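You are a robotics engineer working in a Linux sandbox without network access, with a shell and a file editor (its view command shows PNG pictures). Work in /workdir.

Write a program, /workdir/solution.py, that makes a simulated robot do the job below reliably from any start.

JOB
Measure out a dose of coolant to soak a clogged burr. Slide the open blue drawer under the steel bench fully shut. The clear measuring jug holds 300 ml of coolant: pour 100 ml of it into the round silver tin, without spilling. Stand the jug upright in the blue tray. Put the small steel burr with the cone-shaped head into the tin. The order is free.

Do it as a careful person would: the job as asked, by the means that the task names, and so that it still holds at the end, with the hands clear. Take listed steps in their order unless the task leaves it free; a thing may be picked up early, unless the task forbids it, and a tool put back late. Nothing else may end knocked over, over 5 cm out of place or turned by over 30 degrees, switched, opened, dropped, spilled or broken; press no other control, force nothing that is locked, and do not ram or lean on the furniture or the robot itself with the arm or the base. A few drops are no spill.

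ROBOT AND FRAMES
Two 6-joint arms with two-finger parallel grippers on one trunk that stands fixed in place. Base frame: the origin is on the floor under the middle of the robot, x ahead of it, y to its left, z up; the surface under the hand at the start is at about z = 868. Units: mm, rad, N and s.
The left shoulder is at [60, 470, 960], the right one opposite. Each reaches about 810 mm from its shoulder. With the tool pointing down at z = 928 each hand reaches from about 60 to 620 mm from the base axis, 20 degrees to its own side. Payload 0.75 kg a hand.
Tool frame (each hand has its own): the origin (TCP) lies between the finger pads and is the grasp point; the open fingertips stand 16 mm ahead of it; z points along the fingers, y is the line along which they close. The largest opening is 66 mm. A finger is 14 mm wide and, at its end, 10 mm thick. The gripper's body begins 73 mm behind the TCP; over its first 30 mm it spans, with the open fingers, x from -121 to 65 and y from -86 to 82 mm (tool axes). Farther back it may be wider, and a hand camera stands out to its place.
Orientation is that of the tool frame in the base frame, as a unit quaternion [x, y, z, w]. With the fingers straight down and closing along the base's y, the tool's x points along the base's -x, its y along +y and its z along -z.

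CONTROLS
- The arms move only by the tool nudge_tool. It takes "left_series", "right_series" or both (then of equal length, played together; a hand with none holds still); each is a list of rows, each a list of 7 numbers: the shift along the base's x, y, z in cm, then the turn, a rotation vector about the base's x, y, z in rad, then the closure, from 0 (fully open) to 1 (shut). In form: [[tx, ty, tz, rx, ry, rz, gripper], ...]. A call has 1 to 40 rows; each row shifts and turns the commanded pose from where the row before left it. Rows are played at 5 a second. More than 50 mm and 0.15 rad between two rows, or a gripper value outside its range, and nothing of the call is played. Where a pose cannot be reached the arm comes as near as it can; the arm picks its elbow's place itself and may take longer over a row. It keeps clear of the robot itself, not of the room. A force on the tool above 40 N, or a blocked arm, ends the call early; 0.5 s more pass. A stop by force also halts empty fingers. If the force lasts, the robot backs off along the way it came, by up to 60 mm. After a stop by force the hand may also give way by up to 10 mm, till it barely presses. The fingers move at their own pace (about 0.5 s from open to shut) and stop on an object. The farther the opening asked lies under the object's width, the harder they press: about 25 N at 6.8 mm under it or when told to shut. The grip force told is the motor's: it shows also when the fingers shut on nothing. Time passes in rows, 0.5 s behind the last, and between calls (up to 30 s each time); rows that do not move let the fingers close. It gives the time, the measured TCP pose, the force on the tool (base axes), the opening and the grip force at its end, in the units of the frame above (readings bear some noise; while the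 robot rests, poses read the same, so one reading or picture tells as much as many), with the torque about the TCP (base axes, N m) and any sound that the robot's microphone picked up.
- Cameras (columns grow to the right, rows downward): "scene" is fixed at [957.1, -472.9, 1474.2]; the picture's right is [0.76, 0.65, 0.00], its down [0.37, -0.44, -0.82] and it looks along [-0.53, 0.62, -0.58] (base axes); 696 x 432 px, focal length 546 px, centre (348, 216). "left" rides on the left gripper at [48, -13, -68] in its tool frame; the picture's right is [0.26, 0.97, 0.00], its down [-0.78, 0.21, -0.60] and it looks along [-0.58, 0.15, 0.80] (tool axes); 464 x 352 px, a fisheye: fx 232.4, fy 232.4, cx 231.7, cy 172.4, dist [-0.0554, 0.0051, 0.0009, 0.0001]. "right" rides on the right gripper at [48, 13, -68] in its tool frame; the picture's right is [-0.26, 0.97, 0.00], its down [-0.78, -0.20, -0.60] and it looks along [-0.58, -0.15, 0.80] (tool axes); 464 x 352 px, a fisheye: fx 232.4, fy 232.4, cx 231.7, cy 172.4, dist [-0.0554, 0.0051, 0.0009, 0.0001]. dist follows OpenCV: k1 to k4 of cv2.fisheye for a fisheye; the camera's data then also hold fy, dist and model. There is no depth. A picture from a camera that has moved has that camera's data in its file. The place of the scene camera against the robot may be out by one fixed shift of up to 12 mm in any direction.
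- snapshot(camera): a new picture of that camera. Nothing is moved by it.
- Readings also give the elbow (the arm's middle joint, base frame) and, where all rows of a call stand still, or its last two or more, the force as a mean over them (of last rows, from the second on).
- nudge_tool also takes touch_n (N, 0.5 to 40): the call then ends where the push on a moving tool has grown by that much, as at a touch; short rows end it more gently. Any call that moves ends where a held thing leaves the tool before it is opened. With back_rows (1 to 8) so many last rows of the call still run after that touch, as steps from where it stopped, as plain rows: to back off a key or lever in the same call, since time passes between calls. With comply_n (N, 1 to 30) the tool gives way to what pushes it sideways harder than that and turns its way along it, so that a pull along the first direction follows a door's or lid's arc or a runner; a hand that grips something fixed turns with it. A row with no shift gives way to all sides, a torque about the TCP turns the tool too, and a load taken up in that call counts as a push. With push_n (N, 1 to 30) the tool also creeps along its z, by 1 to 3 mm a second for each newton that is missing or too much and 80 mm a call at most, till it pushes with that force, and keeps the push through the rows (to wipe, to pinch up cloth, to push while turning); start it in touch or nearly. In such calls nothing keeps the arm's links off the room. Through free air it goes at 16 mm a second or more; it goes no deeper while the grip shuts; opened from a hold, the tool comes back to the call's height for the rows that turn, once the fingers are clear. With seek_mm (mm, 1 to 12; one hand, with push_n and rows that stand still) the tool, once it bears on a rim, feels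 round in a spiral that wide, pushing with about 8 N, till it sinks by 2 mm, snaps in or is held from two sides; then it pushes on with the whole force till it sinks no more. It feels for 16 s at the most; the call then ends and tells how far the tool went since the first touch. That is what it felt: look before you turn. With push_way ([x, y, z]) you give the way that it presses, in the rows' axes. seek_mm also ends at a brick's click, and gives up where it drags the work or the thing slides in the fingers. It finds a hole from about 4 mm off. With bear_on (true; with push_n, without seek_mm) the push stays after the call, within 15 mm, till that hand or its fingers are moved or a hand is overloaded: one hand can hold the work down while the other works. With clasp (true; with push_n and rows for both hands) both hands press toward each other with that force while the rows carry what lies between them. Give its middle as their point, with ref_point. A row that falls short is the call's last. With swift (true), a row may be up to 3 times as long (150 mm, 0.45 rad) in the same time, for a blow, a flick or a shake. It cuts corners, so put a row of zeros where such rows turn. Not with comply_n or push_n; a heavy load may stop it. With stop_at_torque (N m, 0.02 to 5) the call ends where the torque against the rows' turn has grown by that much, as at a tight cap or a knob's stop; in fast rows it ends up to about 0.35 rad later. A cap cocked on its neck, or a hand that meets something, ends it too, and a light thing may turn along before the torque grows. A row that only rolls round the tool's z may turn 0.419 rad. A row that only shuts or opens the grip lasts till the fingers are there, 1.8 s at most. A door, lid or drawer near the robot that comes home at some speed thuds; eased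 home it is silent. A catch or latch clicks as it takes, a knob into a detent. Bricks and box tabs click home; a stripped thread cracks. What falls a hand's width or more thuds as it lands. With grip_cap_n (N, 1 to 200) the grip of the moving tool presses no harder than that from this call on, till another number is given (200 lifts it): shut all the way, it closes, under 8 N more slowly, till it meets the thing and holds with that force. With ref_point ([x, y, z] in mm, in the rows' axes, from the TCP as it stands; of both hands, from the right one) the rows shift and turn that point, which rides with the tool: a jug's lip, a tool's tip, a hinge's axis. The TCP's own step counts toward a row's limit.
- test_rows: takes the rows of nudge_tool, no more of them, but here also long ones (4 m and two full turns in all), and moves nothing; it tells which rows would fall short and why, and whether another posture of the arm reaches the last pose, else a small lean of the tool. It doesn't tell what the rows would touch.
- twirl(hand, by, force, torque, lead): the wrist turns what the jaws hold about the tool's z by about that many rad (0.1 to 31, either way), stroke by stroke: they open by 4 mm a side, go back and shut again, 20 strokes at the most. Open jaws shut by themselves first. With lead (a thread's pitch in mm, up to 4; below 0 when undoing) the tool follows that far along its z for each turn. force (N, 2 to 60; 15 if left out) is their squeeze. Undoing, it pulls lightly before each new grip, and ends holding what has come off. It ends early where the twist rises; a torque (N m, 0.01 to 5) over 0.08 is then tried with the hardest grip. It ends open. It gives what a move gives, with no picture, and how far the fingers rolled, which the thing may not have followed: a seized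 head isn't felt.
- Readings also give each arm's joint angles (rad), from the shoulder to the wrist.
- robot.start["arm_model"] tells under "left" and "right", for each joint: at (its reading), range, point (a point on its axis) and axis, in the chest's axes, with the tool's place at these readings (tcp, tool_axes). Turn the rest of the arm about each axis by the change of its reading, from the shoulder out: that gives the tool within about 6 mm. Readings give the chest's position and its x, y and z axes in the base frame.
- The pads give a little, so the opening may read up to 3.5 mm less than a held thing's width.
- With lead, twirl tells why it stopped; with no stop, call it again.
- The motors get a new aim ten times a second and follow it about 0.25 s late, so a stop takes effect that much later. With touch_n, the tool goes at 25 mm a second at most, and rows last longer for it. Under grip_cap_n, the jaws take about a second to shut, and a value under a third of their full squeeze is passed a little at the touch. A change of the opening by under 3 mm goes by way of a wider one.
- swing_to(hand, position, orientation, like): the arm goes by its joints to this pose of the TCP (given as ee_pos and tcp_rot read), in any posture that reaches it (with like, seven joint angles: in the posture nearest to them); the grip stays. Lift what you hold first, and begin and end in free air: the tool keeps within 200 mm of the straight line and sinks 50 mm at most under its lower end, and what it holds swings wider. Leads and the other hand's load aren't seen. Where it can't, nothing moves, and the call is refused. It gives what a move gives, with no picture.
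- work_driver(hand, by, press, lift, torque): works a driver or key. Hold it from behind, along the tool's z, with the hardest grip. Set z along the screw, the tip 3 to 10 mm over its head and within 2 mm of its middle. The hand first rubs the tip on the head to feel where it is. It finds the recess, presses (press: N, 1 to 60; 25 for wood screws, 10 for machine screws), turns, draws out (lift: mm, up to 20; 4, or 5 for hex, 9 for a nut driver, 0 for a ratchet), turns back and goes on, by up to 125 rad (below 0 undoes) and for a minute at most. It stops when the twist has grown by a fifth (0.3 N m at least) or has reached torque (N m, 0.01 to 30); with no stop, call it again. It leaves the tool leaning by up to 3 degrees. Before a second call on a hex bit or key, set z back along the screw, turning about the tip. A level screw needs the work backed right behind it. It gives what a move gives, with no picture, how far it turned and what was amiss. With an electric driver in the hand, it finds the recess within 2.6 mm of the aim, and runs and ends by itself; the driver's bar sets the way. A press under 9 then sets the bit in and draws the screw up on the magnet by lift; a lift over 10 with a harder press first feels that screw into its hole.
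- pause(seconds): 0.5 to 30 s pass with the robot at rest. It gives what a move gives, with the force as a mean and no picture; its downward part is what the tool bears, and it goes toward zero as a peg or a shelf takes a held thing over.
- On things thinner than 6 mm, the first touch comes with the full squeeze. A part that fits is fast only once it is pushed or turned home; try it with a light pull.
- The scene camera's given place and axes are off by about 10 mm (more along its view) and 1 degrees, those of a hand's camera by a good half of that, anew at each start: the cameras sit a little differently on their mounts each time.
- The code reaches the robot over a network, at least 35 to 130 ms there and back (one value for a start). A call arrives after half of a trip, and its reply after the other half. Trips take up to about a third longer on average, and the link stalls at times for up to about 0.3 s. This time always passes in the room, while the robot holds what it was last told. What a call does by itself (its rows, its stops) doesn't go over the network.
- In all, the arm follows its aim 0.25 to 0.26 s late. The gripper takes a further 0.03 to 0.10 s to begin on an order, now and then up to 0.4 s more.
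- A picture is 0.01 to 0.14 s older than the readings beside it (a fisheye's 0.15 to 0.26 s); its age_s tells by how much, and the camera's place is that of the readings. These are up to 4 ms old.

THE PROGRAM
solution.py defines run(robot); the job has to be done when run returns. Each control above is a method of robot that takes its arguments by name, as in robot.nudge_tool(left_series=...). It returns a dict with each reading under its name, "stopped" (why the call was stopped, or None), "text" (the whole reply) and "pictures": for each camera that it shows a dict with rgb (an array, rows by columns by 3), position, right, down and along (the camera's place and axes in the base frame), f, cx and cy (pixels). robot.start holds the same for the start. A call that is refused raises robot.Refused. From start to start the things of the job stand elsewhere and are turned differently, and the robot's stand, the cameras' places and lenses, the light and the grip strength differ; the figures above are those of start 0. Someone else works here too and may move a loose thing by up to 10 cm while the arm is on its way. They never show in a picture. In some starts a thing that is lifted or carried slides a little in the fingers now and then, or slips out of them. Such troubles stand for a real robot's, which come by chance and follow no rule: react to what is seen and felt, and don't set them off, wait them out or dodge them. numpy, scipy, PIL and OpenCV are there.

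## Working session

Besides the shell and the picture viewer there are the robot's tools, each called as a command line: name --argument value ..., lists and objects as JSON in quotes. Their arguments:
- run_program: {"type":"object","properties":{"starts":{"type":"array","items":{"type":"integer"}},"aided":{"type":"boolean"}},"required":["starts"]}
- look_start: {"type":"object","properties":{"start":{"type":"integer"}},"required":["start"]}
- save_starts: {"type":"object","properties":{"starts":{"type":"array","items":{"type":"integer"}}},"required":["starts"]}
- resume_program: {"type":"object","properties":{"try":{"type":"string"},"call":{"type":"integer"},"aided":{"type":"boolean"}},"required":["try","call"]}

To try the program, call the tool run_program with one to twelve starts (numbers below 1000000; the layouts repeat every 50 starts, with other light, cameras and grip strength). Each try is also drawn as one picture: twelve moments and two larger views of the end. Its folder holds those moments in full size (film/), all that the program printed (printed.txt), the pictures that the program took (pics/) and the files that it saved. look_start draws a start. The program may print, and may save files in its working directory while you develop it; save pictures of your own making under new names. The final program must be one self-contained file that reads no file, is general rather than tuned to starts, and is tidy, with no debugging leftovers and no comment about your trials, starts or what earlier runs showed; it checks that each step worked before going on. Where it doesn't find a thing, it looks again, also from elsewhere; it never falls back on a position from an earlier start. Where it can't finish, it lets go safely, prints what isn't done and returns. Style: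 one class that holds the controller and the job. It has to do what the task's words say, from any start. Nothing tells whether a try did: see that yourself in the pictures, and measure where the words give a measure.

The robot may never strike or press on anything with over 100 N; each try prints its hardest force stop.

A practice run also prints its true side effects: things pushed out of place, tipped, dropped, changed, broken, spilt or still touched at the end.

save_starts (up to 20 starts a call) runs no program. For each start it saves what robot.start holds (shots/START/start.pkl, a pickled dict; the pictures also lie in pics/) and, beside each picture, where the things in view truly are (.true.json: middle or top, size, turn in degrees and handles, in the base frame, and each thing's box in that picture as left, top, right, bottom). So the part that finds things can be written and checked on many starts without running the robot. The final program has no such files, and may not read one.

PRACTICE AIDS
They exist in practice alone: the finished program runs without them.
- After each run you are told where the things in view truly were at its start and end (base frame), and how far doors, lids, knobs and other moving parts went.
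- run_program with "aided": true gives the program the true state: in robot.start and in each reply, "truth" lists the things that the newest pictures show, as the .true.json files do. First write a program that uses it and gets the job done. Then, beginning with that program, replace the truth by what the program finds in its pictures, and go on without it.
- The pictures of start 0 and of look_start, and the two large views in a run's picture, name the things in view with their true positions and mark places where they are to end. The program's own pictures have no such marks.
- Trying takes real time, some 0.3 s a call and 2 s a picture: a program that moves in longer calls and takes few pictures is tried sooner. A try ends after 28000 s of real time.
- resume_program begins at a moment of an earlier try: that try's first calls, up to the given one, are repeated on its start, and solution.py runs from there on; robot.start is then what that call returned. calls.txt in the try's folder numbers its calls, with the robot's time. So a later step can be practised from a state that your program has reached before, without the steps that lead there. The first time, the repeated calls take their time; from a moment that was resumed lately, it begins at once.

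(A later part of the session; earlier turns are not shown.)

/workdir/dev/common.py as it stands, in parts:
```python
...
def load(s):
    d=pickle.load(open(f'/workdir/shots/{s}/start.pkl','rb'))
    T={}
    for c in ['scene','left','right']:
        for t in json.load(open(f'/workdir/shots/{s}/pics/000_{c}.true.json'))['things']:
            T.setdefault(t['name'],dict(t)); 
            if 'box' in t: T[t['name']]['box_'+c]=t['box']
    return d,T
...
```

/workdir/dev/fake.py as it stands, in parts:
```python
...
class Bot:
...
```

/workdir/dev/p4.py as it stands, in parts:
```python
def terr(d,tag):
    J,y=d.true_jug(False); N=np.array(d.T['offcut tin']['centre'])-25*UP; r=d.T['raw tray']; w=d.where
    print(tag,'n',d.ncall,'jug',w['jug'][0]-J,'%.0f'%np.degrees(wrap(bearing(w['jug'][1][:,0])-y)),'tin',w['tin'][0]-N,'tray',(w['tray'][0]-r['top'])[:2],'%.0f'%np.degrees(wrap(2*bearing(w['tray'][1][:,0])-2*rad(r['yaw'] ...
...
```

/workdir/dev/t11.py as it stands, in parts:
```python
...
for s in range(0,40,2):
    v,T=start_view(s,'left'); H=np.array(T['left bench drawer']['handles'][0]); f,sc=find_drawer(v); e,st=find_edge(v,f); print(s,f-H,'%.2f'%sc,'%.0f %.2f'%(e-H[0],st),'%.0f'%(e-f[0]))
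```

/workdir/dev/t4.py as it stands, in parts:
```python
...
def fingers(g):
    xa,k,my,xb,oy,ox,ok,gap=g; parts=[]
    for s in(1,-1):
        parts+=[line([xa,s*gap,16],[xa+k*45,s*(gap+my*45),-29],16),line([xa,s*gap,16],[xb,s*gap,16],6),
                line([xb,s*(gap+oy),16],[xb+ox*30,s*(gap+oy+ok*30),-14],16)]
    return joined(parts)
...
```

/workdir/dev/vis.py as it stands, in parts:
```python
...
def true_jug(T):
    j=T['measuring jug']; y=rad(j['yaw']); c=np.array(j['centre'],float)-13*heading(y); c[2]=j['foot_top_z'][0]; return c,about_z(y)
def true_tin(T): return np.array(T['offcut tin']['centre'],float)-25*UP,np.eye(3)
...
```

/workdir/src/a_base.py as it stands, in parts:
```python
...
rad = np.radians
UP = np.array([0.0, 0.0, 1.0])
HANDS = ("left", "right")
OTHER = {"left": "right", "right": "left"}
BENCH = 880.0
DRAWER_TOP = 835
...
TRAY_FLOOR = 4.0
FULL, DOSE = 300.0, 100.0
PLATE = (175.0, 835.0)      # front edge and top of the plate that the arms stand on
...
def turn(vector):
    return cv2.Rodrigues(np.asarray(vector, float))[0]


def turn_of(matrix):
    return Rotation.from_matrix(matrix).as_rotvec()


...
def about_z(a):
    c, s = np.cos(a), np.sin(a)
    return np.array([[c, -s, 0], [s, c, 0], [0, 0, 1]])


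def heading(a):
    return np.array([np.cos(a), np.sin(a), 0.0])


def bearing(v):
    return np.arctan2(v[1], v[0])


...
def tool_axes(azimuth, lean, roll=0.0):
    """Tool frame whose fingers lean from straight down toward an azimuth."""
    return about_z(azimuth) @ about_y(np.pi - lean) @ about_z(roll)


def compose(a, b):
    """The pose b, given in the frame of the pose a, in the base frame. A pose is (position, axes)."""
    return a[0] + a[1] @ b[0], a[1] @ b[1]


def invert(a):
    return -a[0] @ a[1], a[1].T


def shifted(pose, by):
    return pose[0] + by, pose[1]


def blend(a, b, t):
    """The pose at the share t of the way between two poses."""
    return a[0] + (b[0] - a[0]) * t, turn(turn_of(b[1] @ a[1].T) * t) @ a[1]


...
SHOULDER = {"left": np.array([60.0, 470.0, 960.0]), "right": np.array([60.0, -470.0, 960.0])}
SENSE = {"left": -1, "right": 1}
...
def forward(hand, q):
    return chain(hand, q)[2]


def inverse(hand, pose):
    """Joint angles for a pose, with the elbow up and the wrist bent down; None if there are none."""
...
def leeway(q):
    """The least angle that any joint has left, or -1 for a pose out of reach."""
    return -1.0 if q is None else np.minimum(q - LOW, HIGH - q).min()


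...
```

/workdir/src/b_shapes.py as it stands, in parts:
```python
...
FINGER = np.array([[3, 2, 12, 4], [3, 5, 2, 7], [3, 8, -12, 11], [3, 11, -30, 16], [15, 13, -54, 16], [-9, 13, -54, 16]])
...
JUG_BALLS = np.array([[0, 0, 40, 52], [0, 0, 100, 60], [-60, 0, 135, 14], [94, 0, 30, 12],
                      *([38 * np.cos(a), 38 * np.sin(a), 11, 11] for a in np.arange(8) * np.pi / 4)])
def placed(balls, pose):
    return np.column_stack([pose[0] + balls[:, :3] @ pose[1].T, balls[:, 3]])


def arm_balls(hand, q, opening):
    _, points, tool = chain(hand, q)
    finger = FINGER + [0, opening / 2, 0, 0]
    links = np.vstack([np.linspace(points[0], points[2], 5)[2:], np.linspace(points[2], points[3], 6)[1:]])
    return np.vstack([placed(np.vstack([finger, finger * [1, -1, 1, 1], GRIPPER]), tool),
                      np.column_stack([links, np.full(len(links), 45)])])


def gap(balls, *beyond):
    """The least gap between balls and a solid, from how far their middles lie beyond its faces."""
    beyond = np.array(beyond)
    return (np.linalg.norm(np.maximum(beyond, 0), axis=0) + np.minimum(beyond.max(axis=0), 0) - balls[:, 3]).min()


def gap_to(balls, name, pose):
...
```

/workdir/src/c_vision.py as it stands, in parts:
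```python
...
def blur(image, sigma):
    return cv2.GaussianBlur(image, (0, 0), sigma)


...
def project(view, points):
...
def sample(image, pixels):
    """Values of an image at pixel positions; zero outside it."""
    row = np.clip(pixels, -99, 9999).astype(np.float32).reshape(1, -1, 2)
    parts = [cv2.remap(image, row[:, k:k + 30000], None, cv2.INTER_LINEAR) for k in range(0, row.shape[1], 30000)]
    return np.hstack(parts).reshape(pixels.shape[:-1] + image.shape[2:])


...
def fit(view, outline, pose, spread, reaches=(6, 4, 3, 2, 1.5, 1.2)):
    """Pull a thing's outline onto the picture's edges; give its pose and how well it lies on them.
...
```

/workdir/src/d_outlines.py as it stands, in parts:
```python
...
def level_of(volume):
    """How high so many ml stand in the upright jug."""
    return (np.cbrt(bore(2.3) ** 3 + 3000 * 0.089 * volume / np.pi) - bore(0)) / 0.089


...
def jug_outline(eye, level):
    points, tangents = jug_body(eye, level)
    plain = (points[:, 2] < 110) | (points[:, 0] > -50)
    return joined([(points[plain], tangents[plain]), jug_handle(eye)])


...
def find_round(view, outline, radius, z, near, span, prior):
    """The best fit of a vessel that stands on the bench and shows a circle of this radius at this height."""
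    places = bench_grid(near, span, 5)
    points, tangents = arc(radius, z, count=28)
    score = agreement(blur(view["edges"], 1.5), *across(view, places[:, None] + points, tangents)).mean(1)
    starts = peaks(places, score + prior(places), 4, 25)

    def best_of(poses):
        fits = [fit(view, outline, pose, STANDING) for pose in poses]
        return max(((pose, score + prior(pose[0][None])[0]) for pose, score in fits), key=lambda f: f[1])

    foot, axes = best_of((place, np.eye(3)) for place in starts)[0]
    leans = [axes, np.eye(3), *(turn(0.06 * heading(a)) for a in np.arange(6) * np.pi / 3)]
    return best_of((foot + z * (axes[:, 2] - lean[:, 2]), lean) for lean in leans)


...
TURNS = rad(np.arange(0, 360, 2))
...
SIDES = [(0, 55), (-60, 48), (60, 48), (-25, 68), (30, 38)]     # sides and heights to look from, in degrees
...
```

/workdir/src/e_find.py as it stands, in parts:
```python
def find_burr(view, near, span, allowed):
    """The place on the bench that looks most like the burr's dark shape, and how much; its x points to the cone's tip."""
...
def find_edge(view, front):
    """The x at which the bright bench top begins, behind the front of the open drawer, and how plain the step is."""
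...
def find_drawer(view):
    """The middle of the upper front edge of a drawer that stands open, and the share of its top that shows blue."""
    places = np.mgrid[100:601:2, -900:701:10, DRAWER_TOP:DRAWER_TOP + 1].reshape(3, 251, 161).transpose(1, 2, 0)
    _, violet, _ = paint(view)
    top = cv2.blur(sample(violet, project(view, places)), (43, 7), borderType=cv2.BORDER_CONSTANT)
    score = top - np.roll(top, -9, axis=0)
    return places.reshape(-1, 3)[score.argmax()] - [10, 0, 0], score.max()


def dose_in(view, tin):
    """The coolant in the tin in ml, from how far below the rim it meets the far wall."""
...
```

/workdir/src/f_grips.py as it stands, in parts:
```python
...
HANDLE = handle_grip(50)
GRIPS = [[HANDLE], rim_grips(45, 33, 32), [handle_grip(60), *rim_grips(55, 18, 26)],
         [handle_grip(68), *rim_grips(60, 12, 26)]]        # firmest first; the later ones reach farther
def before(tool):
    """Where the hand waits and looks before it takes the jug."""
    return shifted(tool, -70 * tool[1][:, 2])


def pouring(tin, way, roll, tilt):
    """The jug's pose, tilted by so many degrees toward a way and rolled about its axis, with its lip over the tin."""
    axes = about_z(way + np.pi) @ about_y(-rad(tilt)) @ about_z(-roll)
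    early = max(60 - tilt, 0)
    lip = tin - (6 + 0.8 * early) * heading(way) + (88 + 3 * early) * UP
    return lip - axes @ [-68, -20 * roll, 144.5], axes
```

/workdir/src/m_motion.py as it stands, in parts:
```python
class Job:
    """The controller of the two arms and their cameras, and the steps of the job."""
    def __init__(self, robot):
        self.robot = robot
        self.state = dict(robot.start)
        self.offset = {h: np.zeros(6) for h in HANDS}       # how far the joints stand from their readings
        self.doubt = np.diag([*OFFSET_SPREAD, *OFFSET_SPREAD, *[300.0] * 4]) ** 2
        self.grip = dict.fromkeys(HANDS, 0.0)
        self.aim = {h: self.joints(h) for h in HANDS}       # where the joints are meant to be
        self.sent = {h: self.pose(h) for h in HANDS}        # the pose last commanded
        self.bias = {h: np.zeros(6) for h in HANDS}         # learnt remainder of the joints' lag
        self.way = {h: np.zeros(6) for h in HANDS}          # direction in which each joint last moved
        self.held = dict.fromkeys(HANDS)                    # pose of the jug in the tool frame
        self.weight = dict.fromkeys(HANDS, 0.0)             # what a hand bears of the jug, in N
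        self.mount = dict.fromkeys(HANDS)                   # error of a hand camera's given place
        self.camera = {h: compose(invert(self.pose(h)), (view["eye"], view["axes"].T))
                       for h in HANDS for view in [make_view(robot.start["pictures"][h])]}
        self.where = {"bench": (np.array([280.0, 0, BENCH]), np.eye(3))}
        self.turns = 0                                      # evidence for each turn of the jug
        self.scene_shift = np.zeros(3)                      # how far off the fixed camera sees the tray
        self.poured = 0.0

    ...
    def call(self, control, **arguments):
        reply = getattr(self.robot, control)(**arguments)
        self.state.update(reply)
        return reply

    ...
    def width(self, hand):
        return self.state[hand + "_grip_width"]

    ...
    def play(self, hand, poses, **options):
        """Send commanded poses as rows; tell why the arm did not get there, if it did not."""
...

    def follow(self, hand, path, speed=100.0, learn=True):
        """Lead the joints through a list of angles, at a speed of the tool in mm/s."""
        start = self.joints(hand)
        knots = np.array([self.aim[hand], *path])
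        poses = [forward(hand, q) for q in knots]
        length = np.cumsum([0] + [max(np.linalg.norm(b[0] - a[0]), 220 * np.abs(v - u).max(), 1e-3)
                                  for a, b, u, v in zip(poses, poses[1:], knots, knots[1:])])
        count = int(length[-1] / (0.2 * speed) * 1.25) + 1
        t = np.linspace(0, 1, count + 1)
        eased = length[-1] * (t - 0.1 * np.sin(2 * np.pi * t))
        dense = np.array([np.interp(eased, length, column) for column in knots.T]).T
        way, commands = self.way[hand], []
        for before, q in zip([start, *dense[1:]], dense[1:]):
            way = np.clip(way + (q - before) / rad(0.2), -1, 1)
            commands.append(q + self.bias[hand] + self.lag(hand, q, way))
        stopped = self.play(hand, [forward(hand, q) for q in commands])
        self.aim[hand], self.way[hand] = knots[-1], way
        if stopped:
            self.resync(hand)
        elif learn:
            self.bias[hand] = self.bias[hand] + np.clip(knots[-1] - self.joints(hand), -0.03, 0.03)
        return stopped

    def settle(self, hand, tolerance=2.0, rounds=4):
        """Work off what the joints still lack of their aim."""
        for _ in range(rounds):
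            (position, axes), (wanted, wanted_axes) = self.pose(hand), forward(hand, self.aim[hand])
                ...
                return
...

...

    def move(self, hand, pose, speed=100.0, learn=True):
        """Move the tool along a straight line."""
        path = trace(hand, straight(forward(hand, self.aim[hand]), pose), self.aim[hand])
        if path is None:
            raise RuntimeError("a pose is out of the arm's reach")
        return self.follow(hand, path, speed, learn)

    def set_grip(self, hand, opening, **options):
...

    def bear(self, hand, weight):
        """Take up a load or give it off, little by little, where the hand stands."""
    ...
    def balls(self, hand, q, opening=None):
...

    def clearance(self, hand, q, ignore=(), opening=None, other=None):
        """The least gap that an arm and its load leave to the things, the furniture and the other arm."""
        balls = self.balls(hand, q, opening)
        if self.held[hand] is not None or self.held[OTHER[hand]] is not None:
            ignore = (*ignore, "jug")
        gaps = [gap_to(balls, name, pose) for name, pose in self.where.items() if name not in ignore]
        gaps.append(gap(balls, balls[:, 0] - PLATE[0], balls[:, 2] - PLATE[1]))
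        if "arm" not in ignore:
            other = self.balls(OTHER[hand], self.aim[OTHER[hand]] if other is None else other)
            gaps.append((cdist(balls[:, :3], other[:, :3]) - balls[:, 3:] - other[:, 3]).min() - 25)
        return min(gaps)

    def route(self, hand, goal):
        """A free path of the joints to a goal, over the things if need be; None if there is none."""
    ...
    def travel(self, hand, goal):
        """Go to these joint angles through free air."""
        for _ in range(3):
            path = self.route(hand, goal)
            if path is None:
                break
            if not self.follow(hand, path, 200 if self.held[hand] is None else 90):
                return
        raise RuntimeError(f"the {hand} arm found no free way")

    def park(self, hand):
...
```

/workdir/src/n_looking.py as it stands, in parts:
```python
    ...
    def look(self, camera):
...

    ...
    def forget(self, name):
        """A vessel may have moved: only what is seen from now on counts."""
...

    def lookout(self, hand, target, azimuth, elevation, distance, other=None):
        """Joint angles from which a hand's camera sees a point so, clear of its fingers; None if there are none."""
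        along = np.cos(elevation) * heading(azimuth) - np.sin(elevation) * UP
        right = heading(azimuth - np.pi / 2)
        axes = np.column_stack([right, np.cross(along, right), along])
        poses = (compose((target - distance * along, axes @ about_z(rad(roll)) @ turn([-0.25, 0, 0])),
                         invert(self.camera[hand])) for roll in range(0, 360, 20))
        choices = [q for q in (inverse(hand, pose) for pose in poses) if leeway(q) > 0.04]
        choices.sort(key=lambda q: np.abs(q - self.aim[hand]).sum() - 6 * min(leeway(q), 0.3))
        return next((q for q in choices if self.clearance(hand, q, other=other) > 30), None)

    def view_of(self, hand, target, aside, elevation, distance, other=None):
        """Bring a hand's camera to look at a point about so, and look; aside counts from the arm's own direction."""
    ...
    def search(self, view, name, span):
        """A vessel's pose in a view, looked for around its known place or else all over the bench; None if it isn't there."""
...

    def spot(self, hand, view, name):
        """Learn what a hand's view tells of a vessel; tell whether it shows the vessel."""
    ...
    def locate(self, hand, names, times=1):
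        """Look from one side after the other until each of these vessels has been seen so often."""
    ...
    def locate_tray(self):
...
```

```bash
cd /workdir; python - <<'E'
def sub(p,a,b):
    s=open(p).read(); assert s.count(a)==1,(p,a,s.count(a)); open(p,'w').write(s.replace(a,b))
m='src/m_motion.py'
sub(m,'def follow(self, hand, path, speed=100.0, learn=True):','def follow(self, hand, path, speed=100.0, learn=True, **options):')
sub(m,'stopped = self.play(hand, [forward(hand, q) for q in commands])','stopped = self.play(hand, [forward(hand, q) for q in commands], **options)')
sub(m,'def move(self, hand, pose, speed=100.0, learn=True):','def move(self, hand, pose, speed=100.0, learn=True, **options):')
sub(m,'return self.follow(hand, path, speed, learn)','return self.follow(hand, path, speed, learn, **options)')
sub(m,'''        gaps = [gap_to(balls, name, pose) for name, pose in self.where.items() if name not in ignore]
        gaps.append(gap(balls, balls[:, 0] - PLATE[0], balls[:, 2] - PLATE[1]))
        if "arm" not in ignore:
            other = self.balls(OTHER[hand], self.aim[OTHER[hand]] if other is None else other)
            gaps.append((cdist(balls[:, :3], other[:, :3]) - balls[:, 3:] - other[:, 3]).min() - 25)
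        return min(gaps)
''','''        other = self.balls(OTHER[hand], self.aim[OTHER[hand]] if other is None else other)
        return min(self.room(balls, ignore), (cdist(balls[:, :3], other[:, :3]) - balls[:, 3:] - other[:, 3]).min() - 25)
''')
sub(m,'''    def clearance(self,''','''    def room(self, balls, ignore=()):
        """The least gap between these balls and the things or the furniture."""
        return min(gap(balls, balls[:, 0] - PLATE[0], balls[:, 2] - PLATE[1]),
                   *(gap_to(balls, name, pose) for name, pose in self.where.items() if name not in ignore))

    def clearance(self,''')
sub(m,'''        self.weight = dict''','''        self.grasp = dict.fromkeys(HANDS)                   # the grip by which it was taken
        self.weight = dict''')
sub(m,'''            if not self.follow(hand, path, 200 if self.held[hand] is None else 90):
                return
''','''            stopped = self.follow(hand, path, 200 if self.held[hand] is None else 90)
            self.check_hold(hand)
            if not stopped:
                return
''')
n='src/n_looking.py'
sub(n,'''        poses = (compose((target - distance * along, axes @ about_z(rad(roll)) @ turn([-0.25, 0, 0])),
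                         invert(self.camera[hand])) for roll in range(0, 360, 20))''','''        askance = turn([-0.25, 0, 0] if self.width(hand) > 50 else [-0.35, 0.45, 0])
        poses = (compose((target - distance * along, axes @ about_z(rad(roll)) @ askance), invert(self.camera[hand]))
                 for roll in range(0, 360, 20))''')
e='src/e_find.py'
sub(e,'''    top = cv2.blur(sample(violet, project(view, places)), (43, 7), borderType=cv2.BORDER_CONSTANT)
    score = top - np.roll(top, -9, axis=0)
    return places.reshape(-1, 3)[score.argmax()] - [10, 0, 0], score.max()''','''    top = cv2.blur(sample(violet, project(view, places)), (43, 7), borderType=cv2.BORDER_CONSTANT)
    score = top - np.roll(top, -9, axis=0)
    row = score.max(axis=1).argmax()
    return places[row, top[row] > 0.85 * top[row].max()].mean(axis=0) - [10, 0, 0], score.max()''')
f='src/f_grips.py'
sub(f,'''def pouring(''','''def lifted(hand, tool):
    return shifted(tool, 35 * UP - 20 * heading(bearing(tool[0] - SHOULDER[hand])))


def best_of(choices, least, lack):
    """Of (merit, choice) pairs, the choice of the highest merit; raises if none has more than the least."""
    merit, choice = max(choices, key=lambda pair: pair[0], default=(least, None))
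    if merit <= least:
        raise RuntimeError(lack)
    return choice


def pouring(''')
sub('src/d_outlines.py','''    def best_of(poses):''','''    def best_fit(poses):''')
sub('src/d_outlines.py','''foot, axes = best_of(''','''foot, axes = best_fit(''')
sub('src/d_outlines.py','''return best_of((foot''','''return best_fit((foot''')
E
cat > src/o_drawer_burr.py <<'E'

    # ------------------------------------------------------------ the drawer

    def see_drawer(self, near):
        """Look down past the bench's edge and note where that runs; give an open drawer's front, or None."""
        view = self.view_of("left", near, 0, 80, 330)
        front, share = find_drawer(view)
        if share < 0.25:
            return None
        edge, step = find_edge(view, front)
        if step > 0.05:
            self.where["bench"] = np.array([edge, 0, BENCH]), np.eye(3)
        return front

    def ways_to_push(self, front):
        """Poses, still to be shifted along x, that set the shut fingers against the drawer beside its handle."""
        edge = self.where["bench"][0][0]
        for aside, lean, azimuth, roll in product((-150, 150), (30, 42, 54), (0, -20, 20), (0, 180)):
            axes = tool_axes(rad(azimuth), rad(lean), rad(roll))
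            tool = np.array([0, front[1] + aside, DRAWER_TOP - 35]) - 16 * axes[:, 2], axes
            path = [inverse("left", shifted(tool, [x, 0, 0])) for x in (front[0] - 30, edge, edge + 50)]
            if min(map(leeway, path)) > 0.05:
                room = min(*(self.clearance("left", q, ["bench"], 0) for q in path[:2]),
                           self.room(self.balls("left", path[1], 0)[2 * len(FINGER):]))
                yield min(room, 25) + 20 * min(*map(leeway, path), 0.4) - abs(azimuth) / 10, tool

    def push_drawer(self, front, force):
        """Ease the drawer in; tell whether it has come to a stop that a second push does not move."""
        hand, tool = "left", best_of(self.ways_to_push(front), 0, "the hand cannot get at the drawer")
        ready, beyond = (shifted(tool, [x, 0, 0]) for x in (front[0] - 30, self.where["bench"][0][0] + 45))
        self.set_grip(hand, 0)
        self.travel(hand, inverse(hand, shifted(ready, 110 * UP)))
        self.move(hand, ready, 80)
        self.settle(hand, 4)
        for _ in range(6):
            start = self.pose(hand)[0][0]
            stopped = self.move(hand, beyond, 14, learn=False, touch_n=force)
            home = stopped and self.pose(hand)[0][0] - start < 2
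            if home or not stopped:
                break
        self.move(hand, ready, 60, learn=False)
        self.move(hand, shifted(ready, 110 * UP))
        self.set_grip(hand, 66)
        return home

    def shut_drawer(self):
        looks = (self.see_drawer(np.array([x, y, DRAWER_TOP])) for x, y in product((330, 240), (180, 0, 380)))
        front = next((front for front in looks if front is not None), None)
        if front is None:
            raise RuntimeError("could not find the open drawer")
        for force in (12, 18, 25):
            closer = self.see_drawer(front)
            front = front if closer is None else closer
            if self.push_drawer(front, force) and self.see_drawer(front + [50, 0, 0]) is None:
                return
        raise RuntimeError("the drawer does not shut")

    # ------------------------------------------------------------ the burr

    def burr_in(self, view, near, span):
        """The burr's pose on the bench within the right hand's reach, if this view shows it."""
        edge, tin = self.where["bench"][0][0], self.where["tin"][0]

        def allowed(places):
            return ((places[..., 0] > edge) & (np.linalg.norm(places - SHOULDER["right"], axis=-1) < 720)
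                    & (np.linalg.norm(places - tin, axis=-1) > 45))

        pose, score = find_burr(view, near, span, allowed)
        return pose if score > 0.78 else None

    def locate_burr(self, near):
        """Search the bench from several sides, and make sure of what turns up from close by."""
        for count, (aside, elevation) in enumerate(SIDES * 2):
            target = near + 30 * count * heading(2.4 * count)
            burr = self.burr_in(self.view_of("right", target, aside, elevation + 15, 300), target, 220)
            if burr is not None:
                burr = self.burr_in(self.view_of("right", burr[0], 0, 75, 190), burr[0], 120)
            if burr is not None:
                return burr
        raise RuntimeError("could not find the burr")

    def burr_grip(self, burr):
        """The tool's pose with the fingertips on the bench astride the shank, leaning away from what stands near."""
        def choices():
            for along, sideways, roll in product((0, -20, 20, -40, 40), (0, -12, 12, -24, 24), (0, np.pi)):
                axes = burr[1] @ turn([rad(sideways), 0, 0]) @ tool_axes(0, rad(along), roll)
                tool = burr[0] - 4 * burr[1][:, 0] - axes @ [3.5, 0, 16], axes
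                path = [inverse("right", shifted(tool, by)) for by in (-10 * UP, 0 * UP, -90 * axes[:, 2])]
                if min(map(leeway, path)) > 0.05:
                    room = min(self.clearance("right", q, ["bench"], 24) for q in path[1:])
                    yield min(room, 10) + 10 * min(*map(leeway, path), 0.4) - abs(along) / 15 - abs(sideways) / 4, tool
        return best_of(choices(), -15, "the burr is out of reach")

    def holds_burr(self):
        return self.grip["right"] == 1 and 1.5 < self.width("right") < 14

    def take_burr(self, burr):
        hand, tool = "right", self.burr_grip(burr)
        self.travel(hand, inverse(hand, shifted(tool, -90 * tool[1][:, 2])))
        self.settle(hand)
        again = self.burr_in(self.look(hand), burr[0], 30)
        if again is None:
            return False
        tool = self.burr_grip(again)
        self.set_grip(hand, 24)
        self.travel(hand, inverse(hand, shifted(tool, -90 * tool[1][:, 2])))
        self.move(hand, shifted(tool, -20 * tool[1][:, 2]), 60)
        self.settle(hand)
        self.move(hand, shifted(tool, -7 * UP), 25, learn=False)
        self.set_grip(hand, 0)
        self.move(hand, shifted(tool, -90 * tool[1][:, 2]), 50)
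        return self.holds_burr()

    def ways_into_tin(self):
        tin = self.where["tin"][0]
        for lean, roll in product((0, 10, 20, 30), range(0, 360, 30)):
            axes = tool_axes(bearing(tin - SHOULDER["right"]), rad(lean), rad(roll))
            tool = tin + (12 + lean / 2) * UP - axes @ [3.5, 0, 16 - lean / 2], axes
            path = [inverse("right", shifted(tool, z * UP)) for z in (0, 65)]
            if min(map(leeway, path)) > 0.05:
                room = min(self.clearance("right", path[0], ["bench", "tin"], 16), 20)
                yield room + 20 * min(*map(leeway, path), 0.3) - lean - np.abs(path[0] - self.aim["right"]).sum(), tool

    def drop_burr(self):
        """Lower the burr into the tin, where that now stands, and let it go just over the floor."""
        hand = "right"
        if not self.spot(hand, self.view_of(hand, self.where["tin"][0] + 50 * UP, 0, 65, 190), "tin"):
            self.locate(hand, ("tin",))
        tool = best_of(self.ways_into_tin(), -50, "the tin is out of reach")
        self.travel(hand, inverse(hand, shifted(tool, 65 * UP)))
        self.settle(hand)
        self.look(hand)
        if self.holds_burr():
            self.move(hand, tool, 40)
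            self.set_grip(hand, 16)
            self.move(hand, shifted(tool, 65 * UP), 60)

    def burr_lies_in_tin(self):
        for aside in (0, 50, -50):
            view = self.view_of("right", self.where["tin"][0], aside, 85, 200)
            self.spot("right", view, "tin")
            tin = self.where["tin"][0]
            if find_burr(view, tin, 40, lambda places: np.linalg.norm(places - tin, axis=-1) < 34)[1] > 0.65:
                return True
        return False

    def put_burr(self):
        self.park("left")
        near = np.array([self.where["bench"][0][0] + 130, self.where["tin"][0][1] - 80, BENCH])
        for _ in range(5):
            burr = self.locate_burr(near)
            taken, near = self.take_burr(burr), burr[0]
            if taken:
                self.drop_burr()
            self.set_grip("right", 66)
            if self.burr_lies_in_tin():
                return
        raise RuntimeError("the burr could not be got into the tin")
E
cat > src/p_jug.py <<'E'

    # ------------------------------------------------------------ handling the jug

    def holder(self):
        return next((hand for hand in HANDS if self.held[hand] is not None), None)

    def check_hold(self, hand):
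        """Raise if the fingers have lost the jug."""
        if self.held[hand] is not None and self.width(hand) < self.grasp[hand].widths[0]:
            position, axes = compose(self.pose(hand), self.held[hand])
            self.release(hand, (np.array([*position[:2], BENCH]), about_z(bearing(axes[:, 0]))))
            raise RuntimeError("the jug has slipped out of the fingers")

    def ease(self, hand, tool, opening, ignore=()):
        """How easily a hand gets to this pose at the standing jug and lifts it; not above zero if it cannot."""
        path = [inverse(hand, pose) for pose in (before(tool), tool, lifted(hand, tool))]
        least = min(*map(leeway, path), 0.3)
        if least <= 0:
            return least
        return min(least, *(self.room(arm_balls(hand, q, opening), ("jug", *ignore)) / 80 for q in path[:2]))

    def best_grip(self, taker):
        """The hand and the grip to take the jug with: by the handle and with the taker, if that can be."""
        def choices():
            for rank, grips in enumerate(GRIPS):
                for hand, grip in product(HANDS, grips):
                    ease = self.ease(hand, compose(self.where["jug"], grip.tool), grip.opening)
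                    if ease > 0.04:
                        yield ease + 0.4 * (grip is HANDLE and hand == taker) - 0.3 * rank, (hand, grip)
        return best_of(choices(), -1, "the jug is out of reach")

    def fit_jug(self, hand, expected, spread):
        level = level_of(FULL - self.poured)
        return fit(self.look(hand), lambda eye: jug_outline(eye, level), expected, np.array(spread), (10, 6, 4, 3, 2, 1.5))

    def see_hold(self, hand):
        """Learn from the hand's camera how the jug now sits in the fingers."""
        self.check_hold(hand)
        seen, score = self.fit_jug(hand, compose(self.pose(hand), self.held[hand]), [8, 8, 8, 0.08, 0.08, 0.08])
        if score > 0.2:
            self.held[hand] = compose(invert(self.pose(hand)), seen)

    def take_jug(self, hand, grip):
        """Take the jug and lift it, unless a last look shows that it is not where it was."""
        jug = self.where["jug"]
        self.travel(hand, inverse(hand, before(compose(jug, grip.tool))))
        self.settle(hand)
        seen, score = self.fit_jug(hand, jug, [10, 10, 4, 0.03, 0.03, 0.08])
        tool = compose(seen, grip.tool)[0], jug[1] @ grip.tool[1]
        if score < 0.3 or np.linalg.norm(seen[0] - jug[0]) > 20:
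            self.forget("jug")
            return
        self.set_grip(hand, grip.opening)
        for share, speed in ((0.5, 60), (1, 30)):
            self.move(hand, blend(before(tool), tool, share), speed)
            self.settle(hand, 2.5, 2)
        self.set_grip(hand, 0)
        self.held[hand], self.grasp[hand] = grip.held, grip
        if not grip.widths[0] < self.width(hand) < grip.widths[1]:
            self.release(hand, jug)
            return
        self.bear(hand, JUG_WEIGHT - self.poured / 100)
        self.move(hand, lifted(hand, tool), 40)
        self.see_hold(hand)

    def release(self, hand, place):
        """Open the fingers and draw them back from the jug, which stands about at this place."""
        self.held[hand], self.weight[hand], self.where["jug"] = None, 0.0, place
        self.forget("jug")
        self.set_grip(hand, self.grasp[hand].opening)
        self.move(hand, before(forward(hand, self.aim[hand])), 50)
        self.set_grip(hand, 66)

    def hover(self, hand, place, height):
        """Carry the jug to hang upright so high over a place."""
        self.travel(hand, inverse(hand, compose(shifted(place, height * UP), invert(self.held[hand]))))
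        self.see_hold(hand)

    def put_jug(self, hand, place):
        """Lower the jug onto the place under it, and let go once that bears it."""
        tool = compose(place, invert(self.held[hand]))
        self.move(hand, shifted(tool, 14 * UP), 40)
        self.settle(hand, 3, 2)
        self.check_hold(hand)
        for depth in (6, 12, 18, 24):
            self.move(hand, shifted(tool, -depth * UP), 20, learn=False)
            if self.pose(hand)[0][2] - tool[0][2] + depth > 5:
                break
        self.aim[hand] = inverse(hand, (np.array([*tool[0][:2], self.pose(hand)[0][2]]), tool[1]))
        self.bear(hand, 0)
        self.release(hand, place)

    def bench_places(self, giver, taker):
        """Free places near the bench's edge where one hand can stand the jug for the other to take it by the handle."""
        now = compose(self.pose(giver), self.held[giver])
        for x, y, yaw in product(self.where["bench"][0][0] + np.arange(80, 231, 30), range(-260, 221, 30), TURNS[::6]):
            place = np.array([x, y, BENCH]), about_z(yaw)
            taking = self.ease(taker, compose(place, HANDLE.tool), 66)
            giving = taking > 0 and self.ease(giver, compose(place, invert(self.held[giver])), 66)
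            if giving > 0.05:
                room = self.room(placed(JUG_BALLS, shifted(place, 30 * UP)) - [0, 0, 30, 0], ("jug", "bench"))
                effort = np.linalg.norm(place[0] - now[0]) + 100 * np.linalg.norm(turn_of(place[1] @ now[1].T))
                if room > 25:
                    yield taking + giving + min(room, 70) / 250 - effort / 4000, place

    def stand_for(self, taker):
        giver = self.holder()
        self.park(OTHER[giver])
        place = best_of(self.bench_places(giver, taker), 0, "there is no free place for the jug")
        self.hover(giver, place, 35)
        self.put_jug(giver, place)

    def fetch(self, taker):
        """Get the jug into this hand, by its handle, standing it down on the way as often as that takes."""
        for _ in range(8):
            if self.holder() == taker and self.grasp[taker] is HANDLE:
                return
            if self.holder():
                self.stand_for(taker)
            self.park(OTHER[taker])
            self.locate(taker, ("jug", "tin"))
            hand, grip = self.best_grip(taker)
            self.park(OTHER[hand])
            self.take_jug(hand, grip)
        raise RuntimeError("could not get hold of the jug")

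    # ------------------------------------------------------------ pouring

    def tipped(self, way, roll, tilt):
        """The right arm's joints for a tilt of the jug over the tin."""
        return inverse("right", compose(pouring(self.where["tin"][0], way, roll, tilt), invert(self.held["right"])))

    def ways_to_pour(self):
        azimuth = bearing(self.where["tin"][0] - SHOULDER["right"])
        for aside, roll in product(rad(np.arange(40, 111, 5)), rad(np.arange(0, 37, 4))):
            path = [self.tipped(azimuth + aside, roll, tilt) for tilt in (40, 50, 60, 68, 76)]
            least = min(map(leeway, path))
            if least > 0.03:
                room = min(self.room(self.balls("right", q), ("jug",)) for q in path)
                if room > 8:
                    yield 2 * min(least, 0.25) + min(room, 25) / 100 - roll / 2 - abs(aside - rad(75)) / 5, (azimuth + aside, roll)

    def gauge(self, tin):
        """Read the tin from the left hand's camera: its pose, the coolant in it, and the time."""
        view = self.look("left")
        seen, score = fit(view, tin_outline, tin, np.array([3, 3, 3, 0.01, 0.01, 1e-3]), (3, 2, 1.5, 1.2))
        return (dose_in(view, seen) if score > 0.4 else None), self.state["time"]

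    def trickle(self, way, roll, tin):
        """Tilt by ever smaller steps, watching the level, and tilt back as it nears the dose."""
        hand, tilt = "right", 54 + 7 * roll + self.poured / 20
        self.follow(hand, [self.tipped(way, roll, t) for t in np.linspace(40, tilt - 3, 6)], 40)
        self.settle(hand, 3, 2)
        readings = [(self.poured, self.state["time"] - 1)] * 3
        while tilt < 78 and self.width(hand) > HANDLE.widths[0]:
            self.follow(hand, [self.tipped(way, roll, tilt)], 20, learn=False)
            dose, time = self.gauge(tin)
            if dose is None:
                break
            rate = max(dose - readings[-2][0], 0) / (time - readings[-2][1])
            readings.append((dose, time))
            lack = DOSE - dose - 0.8 * rate
            if lack < 1:
                break
            tilt += np.clip((lack - 2.5 * rate) / 70 + 0.08, -0.5, 0.8)
        self.follow(hand, [self.tipped(way, roll, t) for t in np.linspace(tilt, 40, 6)[1:]], 70, learn=False)
        self.poured = readings[-1][0]
        self.check_hold(hand)

    def pour_dose(self):
        self.fetch("right")
        for _ in range(6):
            tin = self.where["tin"][0]
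            way, roll = best_of(self.ways_to_pour(), -1, "the jug cannot be brought over the tin")
            self.travel("right", self.tipped(way, roll, 40))
            self.settle("right", 3, 2)
            view = self.view_of("left", tin + 30 * UP, 25, 38, 260, self.tipped(way, roll, 72))
            if not self.spot("left", view, "tin"):
                self.locate("left", ("tin",))
            elif np.linalg.norm(self.where["tin"][0] - tin) < 12:
                seen = self.search(view, "tin", 30)
                if self.poured < DOSE - 4:
                    self.trickle(way, roll, seen)
                self.call("pause", seconds=2)
                doses = [dose for dose, _ in (self.gauge(seen) for _ in range(3)) if dose is not None]
                self.poured = np.median(doses) if doses else self.poured
                if doses and self.poured >= DOSE - 4:
                    return
        raise RuntimeError(f"the tin holds only about {self.poured:.0f} ml")

    # ------------------------------------------------------------ the tray

    def tray_places(self, hand):
        tray = self.where["tray"]
        for x, y, yaw in product(range(-110, 111, 22), range(-40, 41, 20), TURNS[::5]):
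            place = compose(tray, (np.array([x, y, TRAY_FLOOR]), about_z(yaw)))
            margin = min(*([195, 120] - np.abs([x, y]) - 50), *([195, 120] - np.abs([x, y] + 92 * heading(yaw)[:2]) - 14))
            tool = compose(place, invert(self.held[hand]))
            ease = min(self.ease(hand, tool, 66, ["tray"]), leeway(inverse(hand, shifted(tool, 65 * UP))))
            if margin > 20 and ease > 0.08:
                yield ease + min(margin, 60) / 150 - np.hypot(x, y) / 2000, place

    def jug_in_tray(self, hand):
        self.locate(hand, ("jug",))
        self.locate_tray()
        x, y, _ = compose(invert(self.where["tray"]), self.where["jug"])[0]
        return abs(x) < 155 and abs(y) < 80

    def stow_jug(self):
        for _ in range(3):
            if self.holder() is None or not any(self.tray_places(self.holder())):
                if self.holder():
                    self.stand_for("left")
                self.park("right")
                self.locate_tray()
                self.fetch("left")
            hand = self.holder()
            self.park(OTHER[hand])
            place = best_of(self.tray_places(hand), 0, "the tray is out of reach")
            self.hover(hand, place, 65)
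            self.put_jug(hand, place)
            self.park("right")
            if self.jug_in_tray("left"):
                return
        raise RuntimeError("the jug does not stand in the tray")
E
sed -i 's/^FULL, DOSE = 300.0, 100.0/FULL, DOSE = 300.0, 100.0\nJUG_WEIGHT = 4.0            # in N, full/' src/a_base.py
cat > dev/g3.py <<'E'
from fake import *
import time
for n in range(40):
    d,T=load(n); j=Job(Bot(n)); r=T['raw tray']
    j.where=dict(bench=(np.array([T['left bench drawer']['handles'][0][0]+95,0,880.]),np.eye(3)),tin=true_tin(T),jug=true_jug(T),tray=(np.array([*r['top'][:2],880.]),about_z(rad(r['yaw']))))
    out=[]; t0=time.time()
    def pk(h): j.aim[h]=inverse(h,(SHOULDER[h]+[250,SENSE[h]*20,170],tool_axes(0,rad(20))))
    j.pose=lambda h:forward(h,j.aim[h]); j.width=lambda h:20 if j.held[h] is not None else 66
    pk('left'); pk('right')
    def go(h,q):
        if q is None or j.route(h,q) is None: out.append('NOROUTE')
        if q is not None: j.aim[h]=q
    def put(g,pl,ht):
        tool=compose(pl,invert(j.held[g])); go(g,inverse(g,shifted(tool,ht*UP))); j.held[g]=None; j.where['jug']=pl; pk(g)
    def fetch(t):
        for k in range(4):
            g=j.holder()
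            if g==t and j.grasp[t] is HANDLE: return
            if g:
                c=list(j.bench_places(g,t)); m,pl=max(c,key=lambda p:p[0]); out.append('put(%d,%d) m%.2f n%d'%(pl[0][0]-j.where['bench'][0][0],pl[0][1],m,len(c))); put(g,pl,35)
            h,gr=j.best_grip(t); tool=compose(j.where['jug'],gr.tool); rk=[i for i,G in enumerate(GRIPS) if any(x is gr for x in G)][0]
            out.append('%s%d%s e%.2f'%(h[0].upper(),rk,'h' if gr.opening==66 else 'r',j.ease(h,tool,gr.opening)))
            go(h,inverse(h,before(tool))); j.held[h],j.grasp[h]=gr.held,gr; j.aim[h]=inverse(h,lifted(h,tool))
    try:
        fetch('right')
        m,(way,roll)=max(j.ways_to_pour(),key=lambda p:p[0]); out.append('POUR %d/%d m%.2f'%(np.degrees(way-bearing(j.where['tin'][0]-SHOULDER['right'])),round(np.degrees(roll)),m)); go('right',j.tipped(way,roll,40))
        if not any(j.tray_places('right')): fetch('left')
        h=j.holder(); m,pl=max(j.tray_places(h),key=lambda p:p[0]); out.append('TRAY %s %s m%.2f'%(h[0],compose(invert(j.where['tray']),pl)[0][:2].round(),m)); put(h,pl,65)
    except Exception as e: out.append('EXC '+repr(e))
    print(n,' | '.join(out),'%.0fs'%(time.time()-t0),flush=True)
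E
cd dev; python g3.py
```

```text
0 R0h e0.23 | NOROUTE | POUR 74/16 m0.57 | put(80,-20) m0.76 n105 | L0h e0.30 | NOROUTE | TRAY l [0. 0.] m0.70 3s
1 R1r e0.30 | put(110,-110) m0.80 n18 | R0h e0.30 | POUR 75/0 m0.72 | put(140,-110) m0.74 n60 | L0h e0.30 | TRAY l [0. 0.] m0.70 5s
2 L0h e0.30 | put(80,-50) m0.83 n115 | R0h e0.30 | NOROUTE | POUR 75/4 m0.68 | put(110,-50) m0.74 n113 | L0h e0.30 | NOROUTE | TRAY l [0. 0.] m0.70 5s
3 R1r e0.30 | put(200,-140) m0.86 n187 | R0h e0.30 | NOROUTE | POUR 75/4 m0.68 | put(110,-140) m0.74 n75 | L0h e0.30 | TRAY l [0. 0.] m0.70 4s
4 R0h e0.26 | NOROUTE | POUR 75/0 m0.72 | put(80,-110) m0.74 n76 | L0h e0.30 | NOROUTE | TRAY l [0. 0.] m0.70 3s
5 R0h e0.30 | POUR 75/0 m0.72 | put(140,-50) m0.73 n33 | L0h e0.30 | TRAY l [0. 0.] m0.70 3s
6 R2r e0.21 | put(170,-260) m0.77 n17 | R0h e0.30 | NOROUTE | POUR 75/12 m0.61 | put(110,70) m0.75 n46 | L0h e0.30 | NOROUTE | TRAY l [0. 0.] m0.70 6s
7 R0h e0.30 | POUR 75/0 m0.72 | put(110,-50) m0.74 n57 | L0h e0.30 | NOROUTE | TRAY l [0. 0.] m0.70 4s
8 R1r e0.30 | EXC ValueError('max() iterable argument is empty') 1s
9 R2r e0.30 | put(80,-140) m0.60 n6 | NOROUTE | R0h e0.25 | POUR 74/16 m0.57 | put(80,-110) m0.75 n56 | L0h e0.30 | TRAY l [0. 0.] m0.70 5s
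10 R2r e0.29 | put(80,-260) m0.73 n19 | R0h e0.28 | POUR 75/4 m0.68 | put(170,70) m0.76 n88 | L0h e0.30 | NOROUTE | TRAY l [0. 0.] m0.70 5s
11 R1r e0.30 | EXC ValueError('max() iterable argument is empty') 1s
12 R0h e0.30 | POUR 75/8 m0.64 | put(110,-50) m0.75 n59 | L0h e0.30 | NOROUTE | TRAY l [0. 0.] m0.70 4s
13 R2r e0.18 | EXC ValueError('max() iterable argument is empty') 1s
14 L0h e0.30 | put(80,-110) m0.83 n132 | R0h e0.30 | NOROUTE | POUR 74/4 m0.68 | put(80,-200) m0.74 n125 | L0h e0.30 | TRAY l [0. 0.] m0.70 6s
15 R0h e0.30 | POUR 75/0 m0.72 | put(140,-80) m0.74 n59 | L0h e0.30 | TRAY l [0. 0.] m0.70 4s
16 R1r e0.30 | put(140,-260) m0.78 n17 | R0h e0.30 | NOROUTE | POUR 75/0 m0.72 | put(170,-20) m0.75 n72 | L0h e0.30 | TRAY l [0. 0.] m0.70 6s
17 L0h e0.22 | put(140,-20) m0.85 n106 | R0h e0.30 | NOROUTE | POUR 75/0 m0.72 | put(110,-20) m0.75 n105 | L0h e0.30 | NOROUTE | TRAY l [0. 0.] m0.70 8s
18 L0h e0.30 | put(110,10) m0.86 n157 | R0h e0.30 | NOROUTE | POUR 75/4 m0.68 | put(80,-200) m0.73 n150 | L0h e0.30 | TRAY l [0. 0.] m0.70 7s
19 R3r e0.25 | put(230,-260) m0.82 n119 | R0h e0.30 | NOROUTE | POUR 75/12 m0.61 | put(80,40) m0.76 n55 | L0h e0.30 | NOROUTE | TRAY l [0. 0.] m0.70 8s
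20 R0h e0.29 | POUR 74/8 m0.65 | put(80,-50) m0.75 n45 | L0h e0.30 | NOROUTE | TRAY l [0. 0.] m0.70 5s
21 R0h e0.30 | POUR 74/0 m0.72 | put(200,-50) m0.75 n46 | L0h e0.30 | TRAY l [0. 0.] m0.70 6s
22 L0h e0.30 | put(110,-20) m0.86 n70 | R0h e0.30 | NOROUTE | POUR 75/0 m0.72 | put(140,-50) m0.74 n72 | L0h e0.30 | TRAY l [0. 0.] m0.70 7s
23 R0h e0.30 | NOROUTE | POUR 75/8 m0.65 | put(110,-50) m0.75 n141 | L0h e0.30 | NOROUTE | TRAY l [0. 0.] m0.70 5s
24 R2r e0.19 | put(80,-20) m0.83 n80 | NOROUTE | R0h e0.30 | POUR 75/4 m0.68 | put(80,-50) m0.75 n59 | L0h e0.30 | NOROUTE | TRAY l [22.  0.] m0.68 6s
25 R0h e0.30 | NOROUTE | POUR 75/4 m0.68 | put(80,-50) m0.74 n45 | L0h e0.30 | NOROUTE | TRAY l [0. 0.] m0.70 4s
26 L0h e0.21 | put(80,-50) m0.84 n44 | R0h e0.30 | NOROUTE | POUR 75/8 m0.65 | put(80,-50) m0.75 n42 | L0h e0.30 | NOROUTE | TRAY l [0. 0.] m0.70 6s
27 R1r e0.30 | put(80,-140) m0.81 n71 | R0h e0.30 | NOROUTE | POUR 75/0 m0.69 | put(80,-200) m0.73 n65 | L0h e0.30 | TRAY l [0. 0.] m0.70 5s
28 R0h e0.30 | POUR 75/16 m0.57 | put(80,-80) m0.75 n40 | L0h e0.30 | TRAY l [0. 0.] m0.70 3s
29 L0h e0.29 | put(80,-50) m0.84 n52 | R0h e0.30 | NOROUTE | POUR 75/16 m0.56 | put(80,-80) m0.75 n50 | L0h e0.30 | TRAY l [0. 0.] m0.70 8s
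30 L0h e0.20 | put(140,-50) m0.86 n157 | R0h e0.30 | NOROUTE | POUR 70/8 m0.62 | put(80,-110) m0.75 n159 | L0h e0.30 | NOROUTE | TRAY l [0. 0.] m0.70 9s
31 L1r e0.30 | EXC ValueError('max() iterable argument is empty') 2s
32 R0h e0.30 | POUR 75/16 m0.57 | put(110,-140) m0.74 n56 | L0h e0.30 | TRAY l [0. 0.] m0.70 4s
33 R0h e0.30 | POUR 75/0 m0.70 | put(140,-50) m0.74 n35 | L0h e0.30 | TRAY l [0. 0.] m0.70 5s
34 R1r e0.30 | put(110,-140) m0.81 n77 | R0h e0.30 | NOROUTE | POUR 74/0 m0.72 | put(80,-140) m0.74 n102 | L0h e0.30 | TRAY l [0. 0.] m0.70 9s
35 R0h e0.30 | POUR 75/0 m0.72 | put(140,-80) m0.74 n57 | L0h e0.30 | TRAY l [0. 0.] m0.70 5s
36 R2h e0.16 | put(230,-110) m0.86 n257 | R0h e0.30 | POUR 74/0 m0.69 | put(80,-80) m0.74 n51 | L0h e0.30 | TRAY l [0. 0.] m0.70 8s
37 R0h e0.22 | NOROUTE | POUR 75/0 m0.72 | put(110,-50) m0.75 n87 | L0h e0.30 | NOROUTE | TRAY l [0. 0.] m0.70 5s
38 L1r e0.30 | EXC ValueError('max() iterable argument is empty') 2s
39 L0h e0.16 | put(80,-50) m0.83 n109 | R0h e0.30 | NOROUTE | POUR 74/4 m0.68 | put(80,-200) m0.73 n101 | L0h e0.30 | TRAY l [0. 0.] m0.70 6s
```

```bash
cd /workdir/dev; python - <<'E'
s=open('g3.py').read()
s=s.replace("for n in range(40):","for n in (map(int,sys.argv[1:]) if sys.argv[1:] else range(40)):")
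s=s.replace("if q is None or j.route(h,q) is None: out.append('NOROUTE')","""if q is None or j.route(h,q) is None:
            out.append('NOROUTE')
            if sys.argv[1:]:
                print(h,np.degrees(j.aim[h]),np.degrees(q),j.clearance(h,j.aim[h]),j.clearance(h,q))
                cl=j.clearance; log=[]
                def c2(hh,qq,*a,**k):
                    v=cl(hh,qq,*a,**k); b=j.balls(hh,qq); log.append((round(v),{k:round(gap_to(b,k,p)) for k,p in j.where.items() if k!='jug'},round(np.degrees(np.arccos(compose(forward(hh,qq),j.held[hh])[1][2,2]))) if j.held[hh] else 0)); return v
                j.clearance=c2; j.route(h,q); j.clearance=cl
                room=min(30,log[0][0]-3,log[1][0]-3)
                for k,l in enumerate(log):
                    if l[0]<=room or l[2]>=50: print('   ',k,l)""")
open('g3.py','w').write(s)
E
python g3.py 0 2 9
```

```text
right [  6.3 -32.  108.2  -2.2  84.    6.1] [ 64.9  43.4  50.1 -48.1  68.7  76. ] 222.98168496520566 19.93254784504584
    17 (6, {'bench': 129, 'tin': 97, 'tray': 249}, 0)
    35 (9, {'bench': 154, 'tin': 136, 'tray': 236}, 0)
    57 (12, {'bench': 128, 'tin': 141, 'tray': 208}, 0)
    84 (12, {'bench': 129, 'tin': 142, 'tray': 207}, 0)
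    112 (11, {'bench': 145, 'tin': 150, 'tray': 218}, 0)
left [  6.3 -32.  108.2  -2.2  84.    6.1] [ 78.   46.2  45.  -50.   89.3  90.9] 222.98168496520566 19.93254784504579
    17 (4, {'bench': 149, 'tin': 208, 'tray': 187}, 0)
    37 (6, {'bench': 151, 'tin': 188, 'tray': 269}, 0)
    61 (14, {'bench': 159, 'tin': 216, 'tray': 282}, 0)
    91 (16, {'bench': 161, 'tin': 215, 'tray': 285}, 0)
    119 (7, {'bench': 146, 'tin': 201, 'tray': 287}, 0)
0 R0h e0.23 | NOROUTE | POUR 74/16 m0.57 | put(80,-20) m0.76 n105 | L0h e0.30 | NOROUTE | TRAY l [0. 0.] m0.70 4s
right [  6.3 -32.  108.2  -2.2  84.    6.1] [ 75.9  42.3  52.1 -49.2  94.7  99.7] 222.98168496520566 19.932547845045782
    18 (4, {'bench': 149, 'tin': 150, 'tray': 254}, 0)
    39 (14, {'bench': 159, 'tin': 206, 'tray': 215}, 0)
    65 (15, {'bench': 143, 'tin': 251, 'tray': 177}, 0)
    97 (15, {'bench': 160, 'tin': 246, 'tray': 210}, 0)
    124 (7, {'bench': 145, 'tin': 244, 'tray': 192}, 0)
left [  6.3 -32.  108.2  -2.2  84.    6.1] [ 74.9  40.5  55.4 -50.1  74.7  84.8] 202.1007616229085 19.9325478450458
    17 (12, {'bench': 138, 'tin': 235, 'tray': 136}, 0)
    35 (7, {'bench': 152, 'tin': 208, 'tray': 189}, 0)
    58 (16, {'bench': 133, 'tin': 191, 'tray': 212}, 0)
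    87 (11, {'bench': 129, 'tin': 200, 'tray': 199}, 0)
    114 (9, {'bench': 145, 'tin': 209, 'tray': 205}, 0)
2 L0h e0.30 | put(80,-50) m0.83 n115 | R0h e0.30 | NOROUTE | POUR 75/4 m0.68 | put(110,-50) m0.74 n113 | L0h e0.30 | NOROUTE | TRAY l [0. 0.] m0.70 6s
right [ 31.9  40.6  46.8  32.4  45.9 139.1] [ 54.7  45.6  37.5 -54.5  88.8 -99.2] 23.0 23.0
    13 (55, {'bench': 55, 'tin': 111, 'tray': 65}, 52)
    27 (96, {'bench': 96, 'tin': 120, 'tray': 102}, 51)
    41 (133, {'bench': 148, 'tin': 133, 'tray': 156}, 51)
    56 (175, {'bench': 212, 'tin': 175, 'tray': 221}, 50)
    57 (180, {'bench': 216, 'tin': 180, 'tray': 223}, 54)
    78 (231, {'bench': 281, 'tin': 236, 'tray': 355}, 50)
    79 (231, {'bench': 285, 'tin': 239, 'tray': 356}, 54)
9 R2r e0.30 | put(80,-140) m0.60 n6 | NOROUTE | R0h e0.25 | POUR 74/16 m0.57 | put(80,-110) m0.75 n56 | L0h e0.30 | TRAY l [0. 0.] m0.70 5s
```

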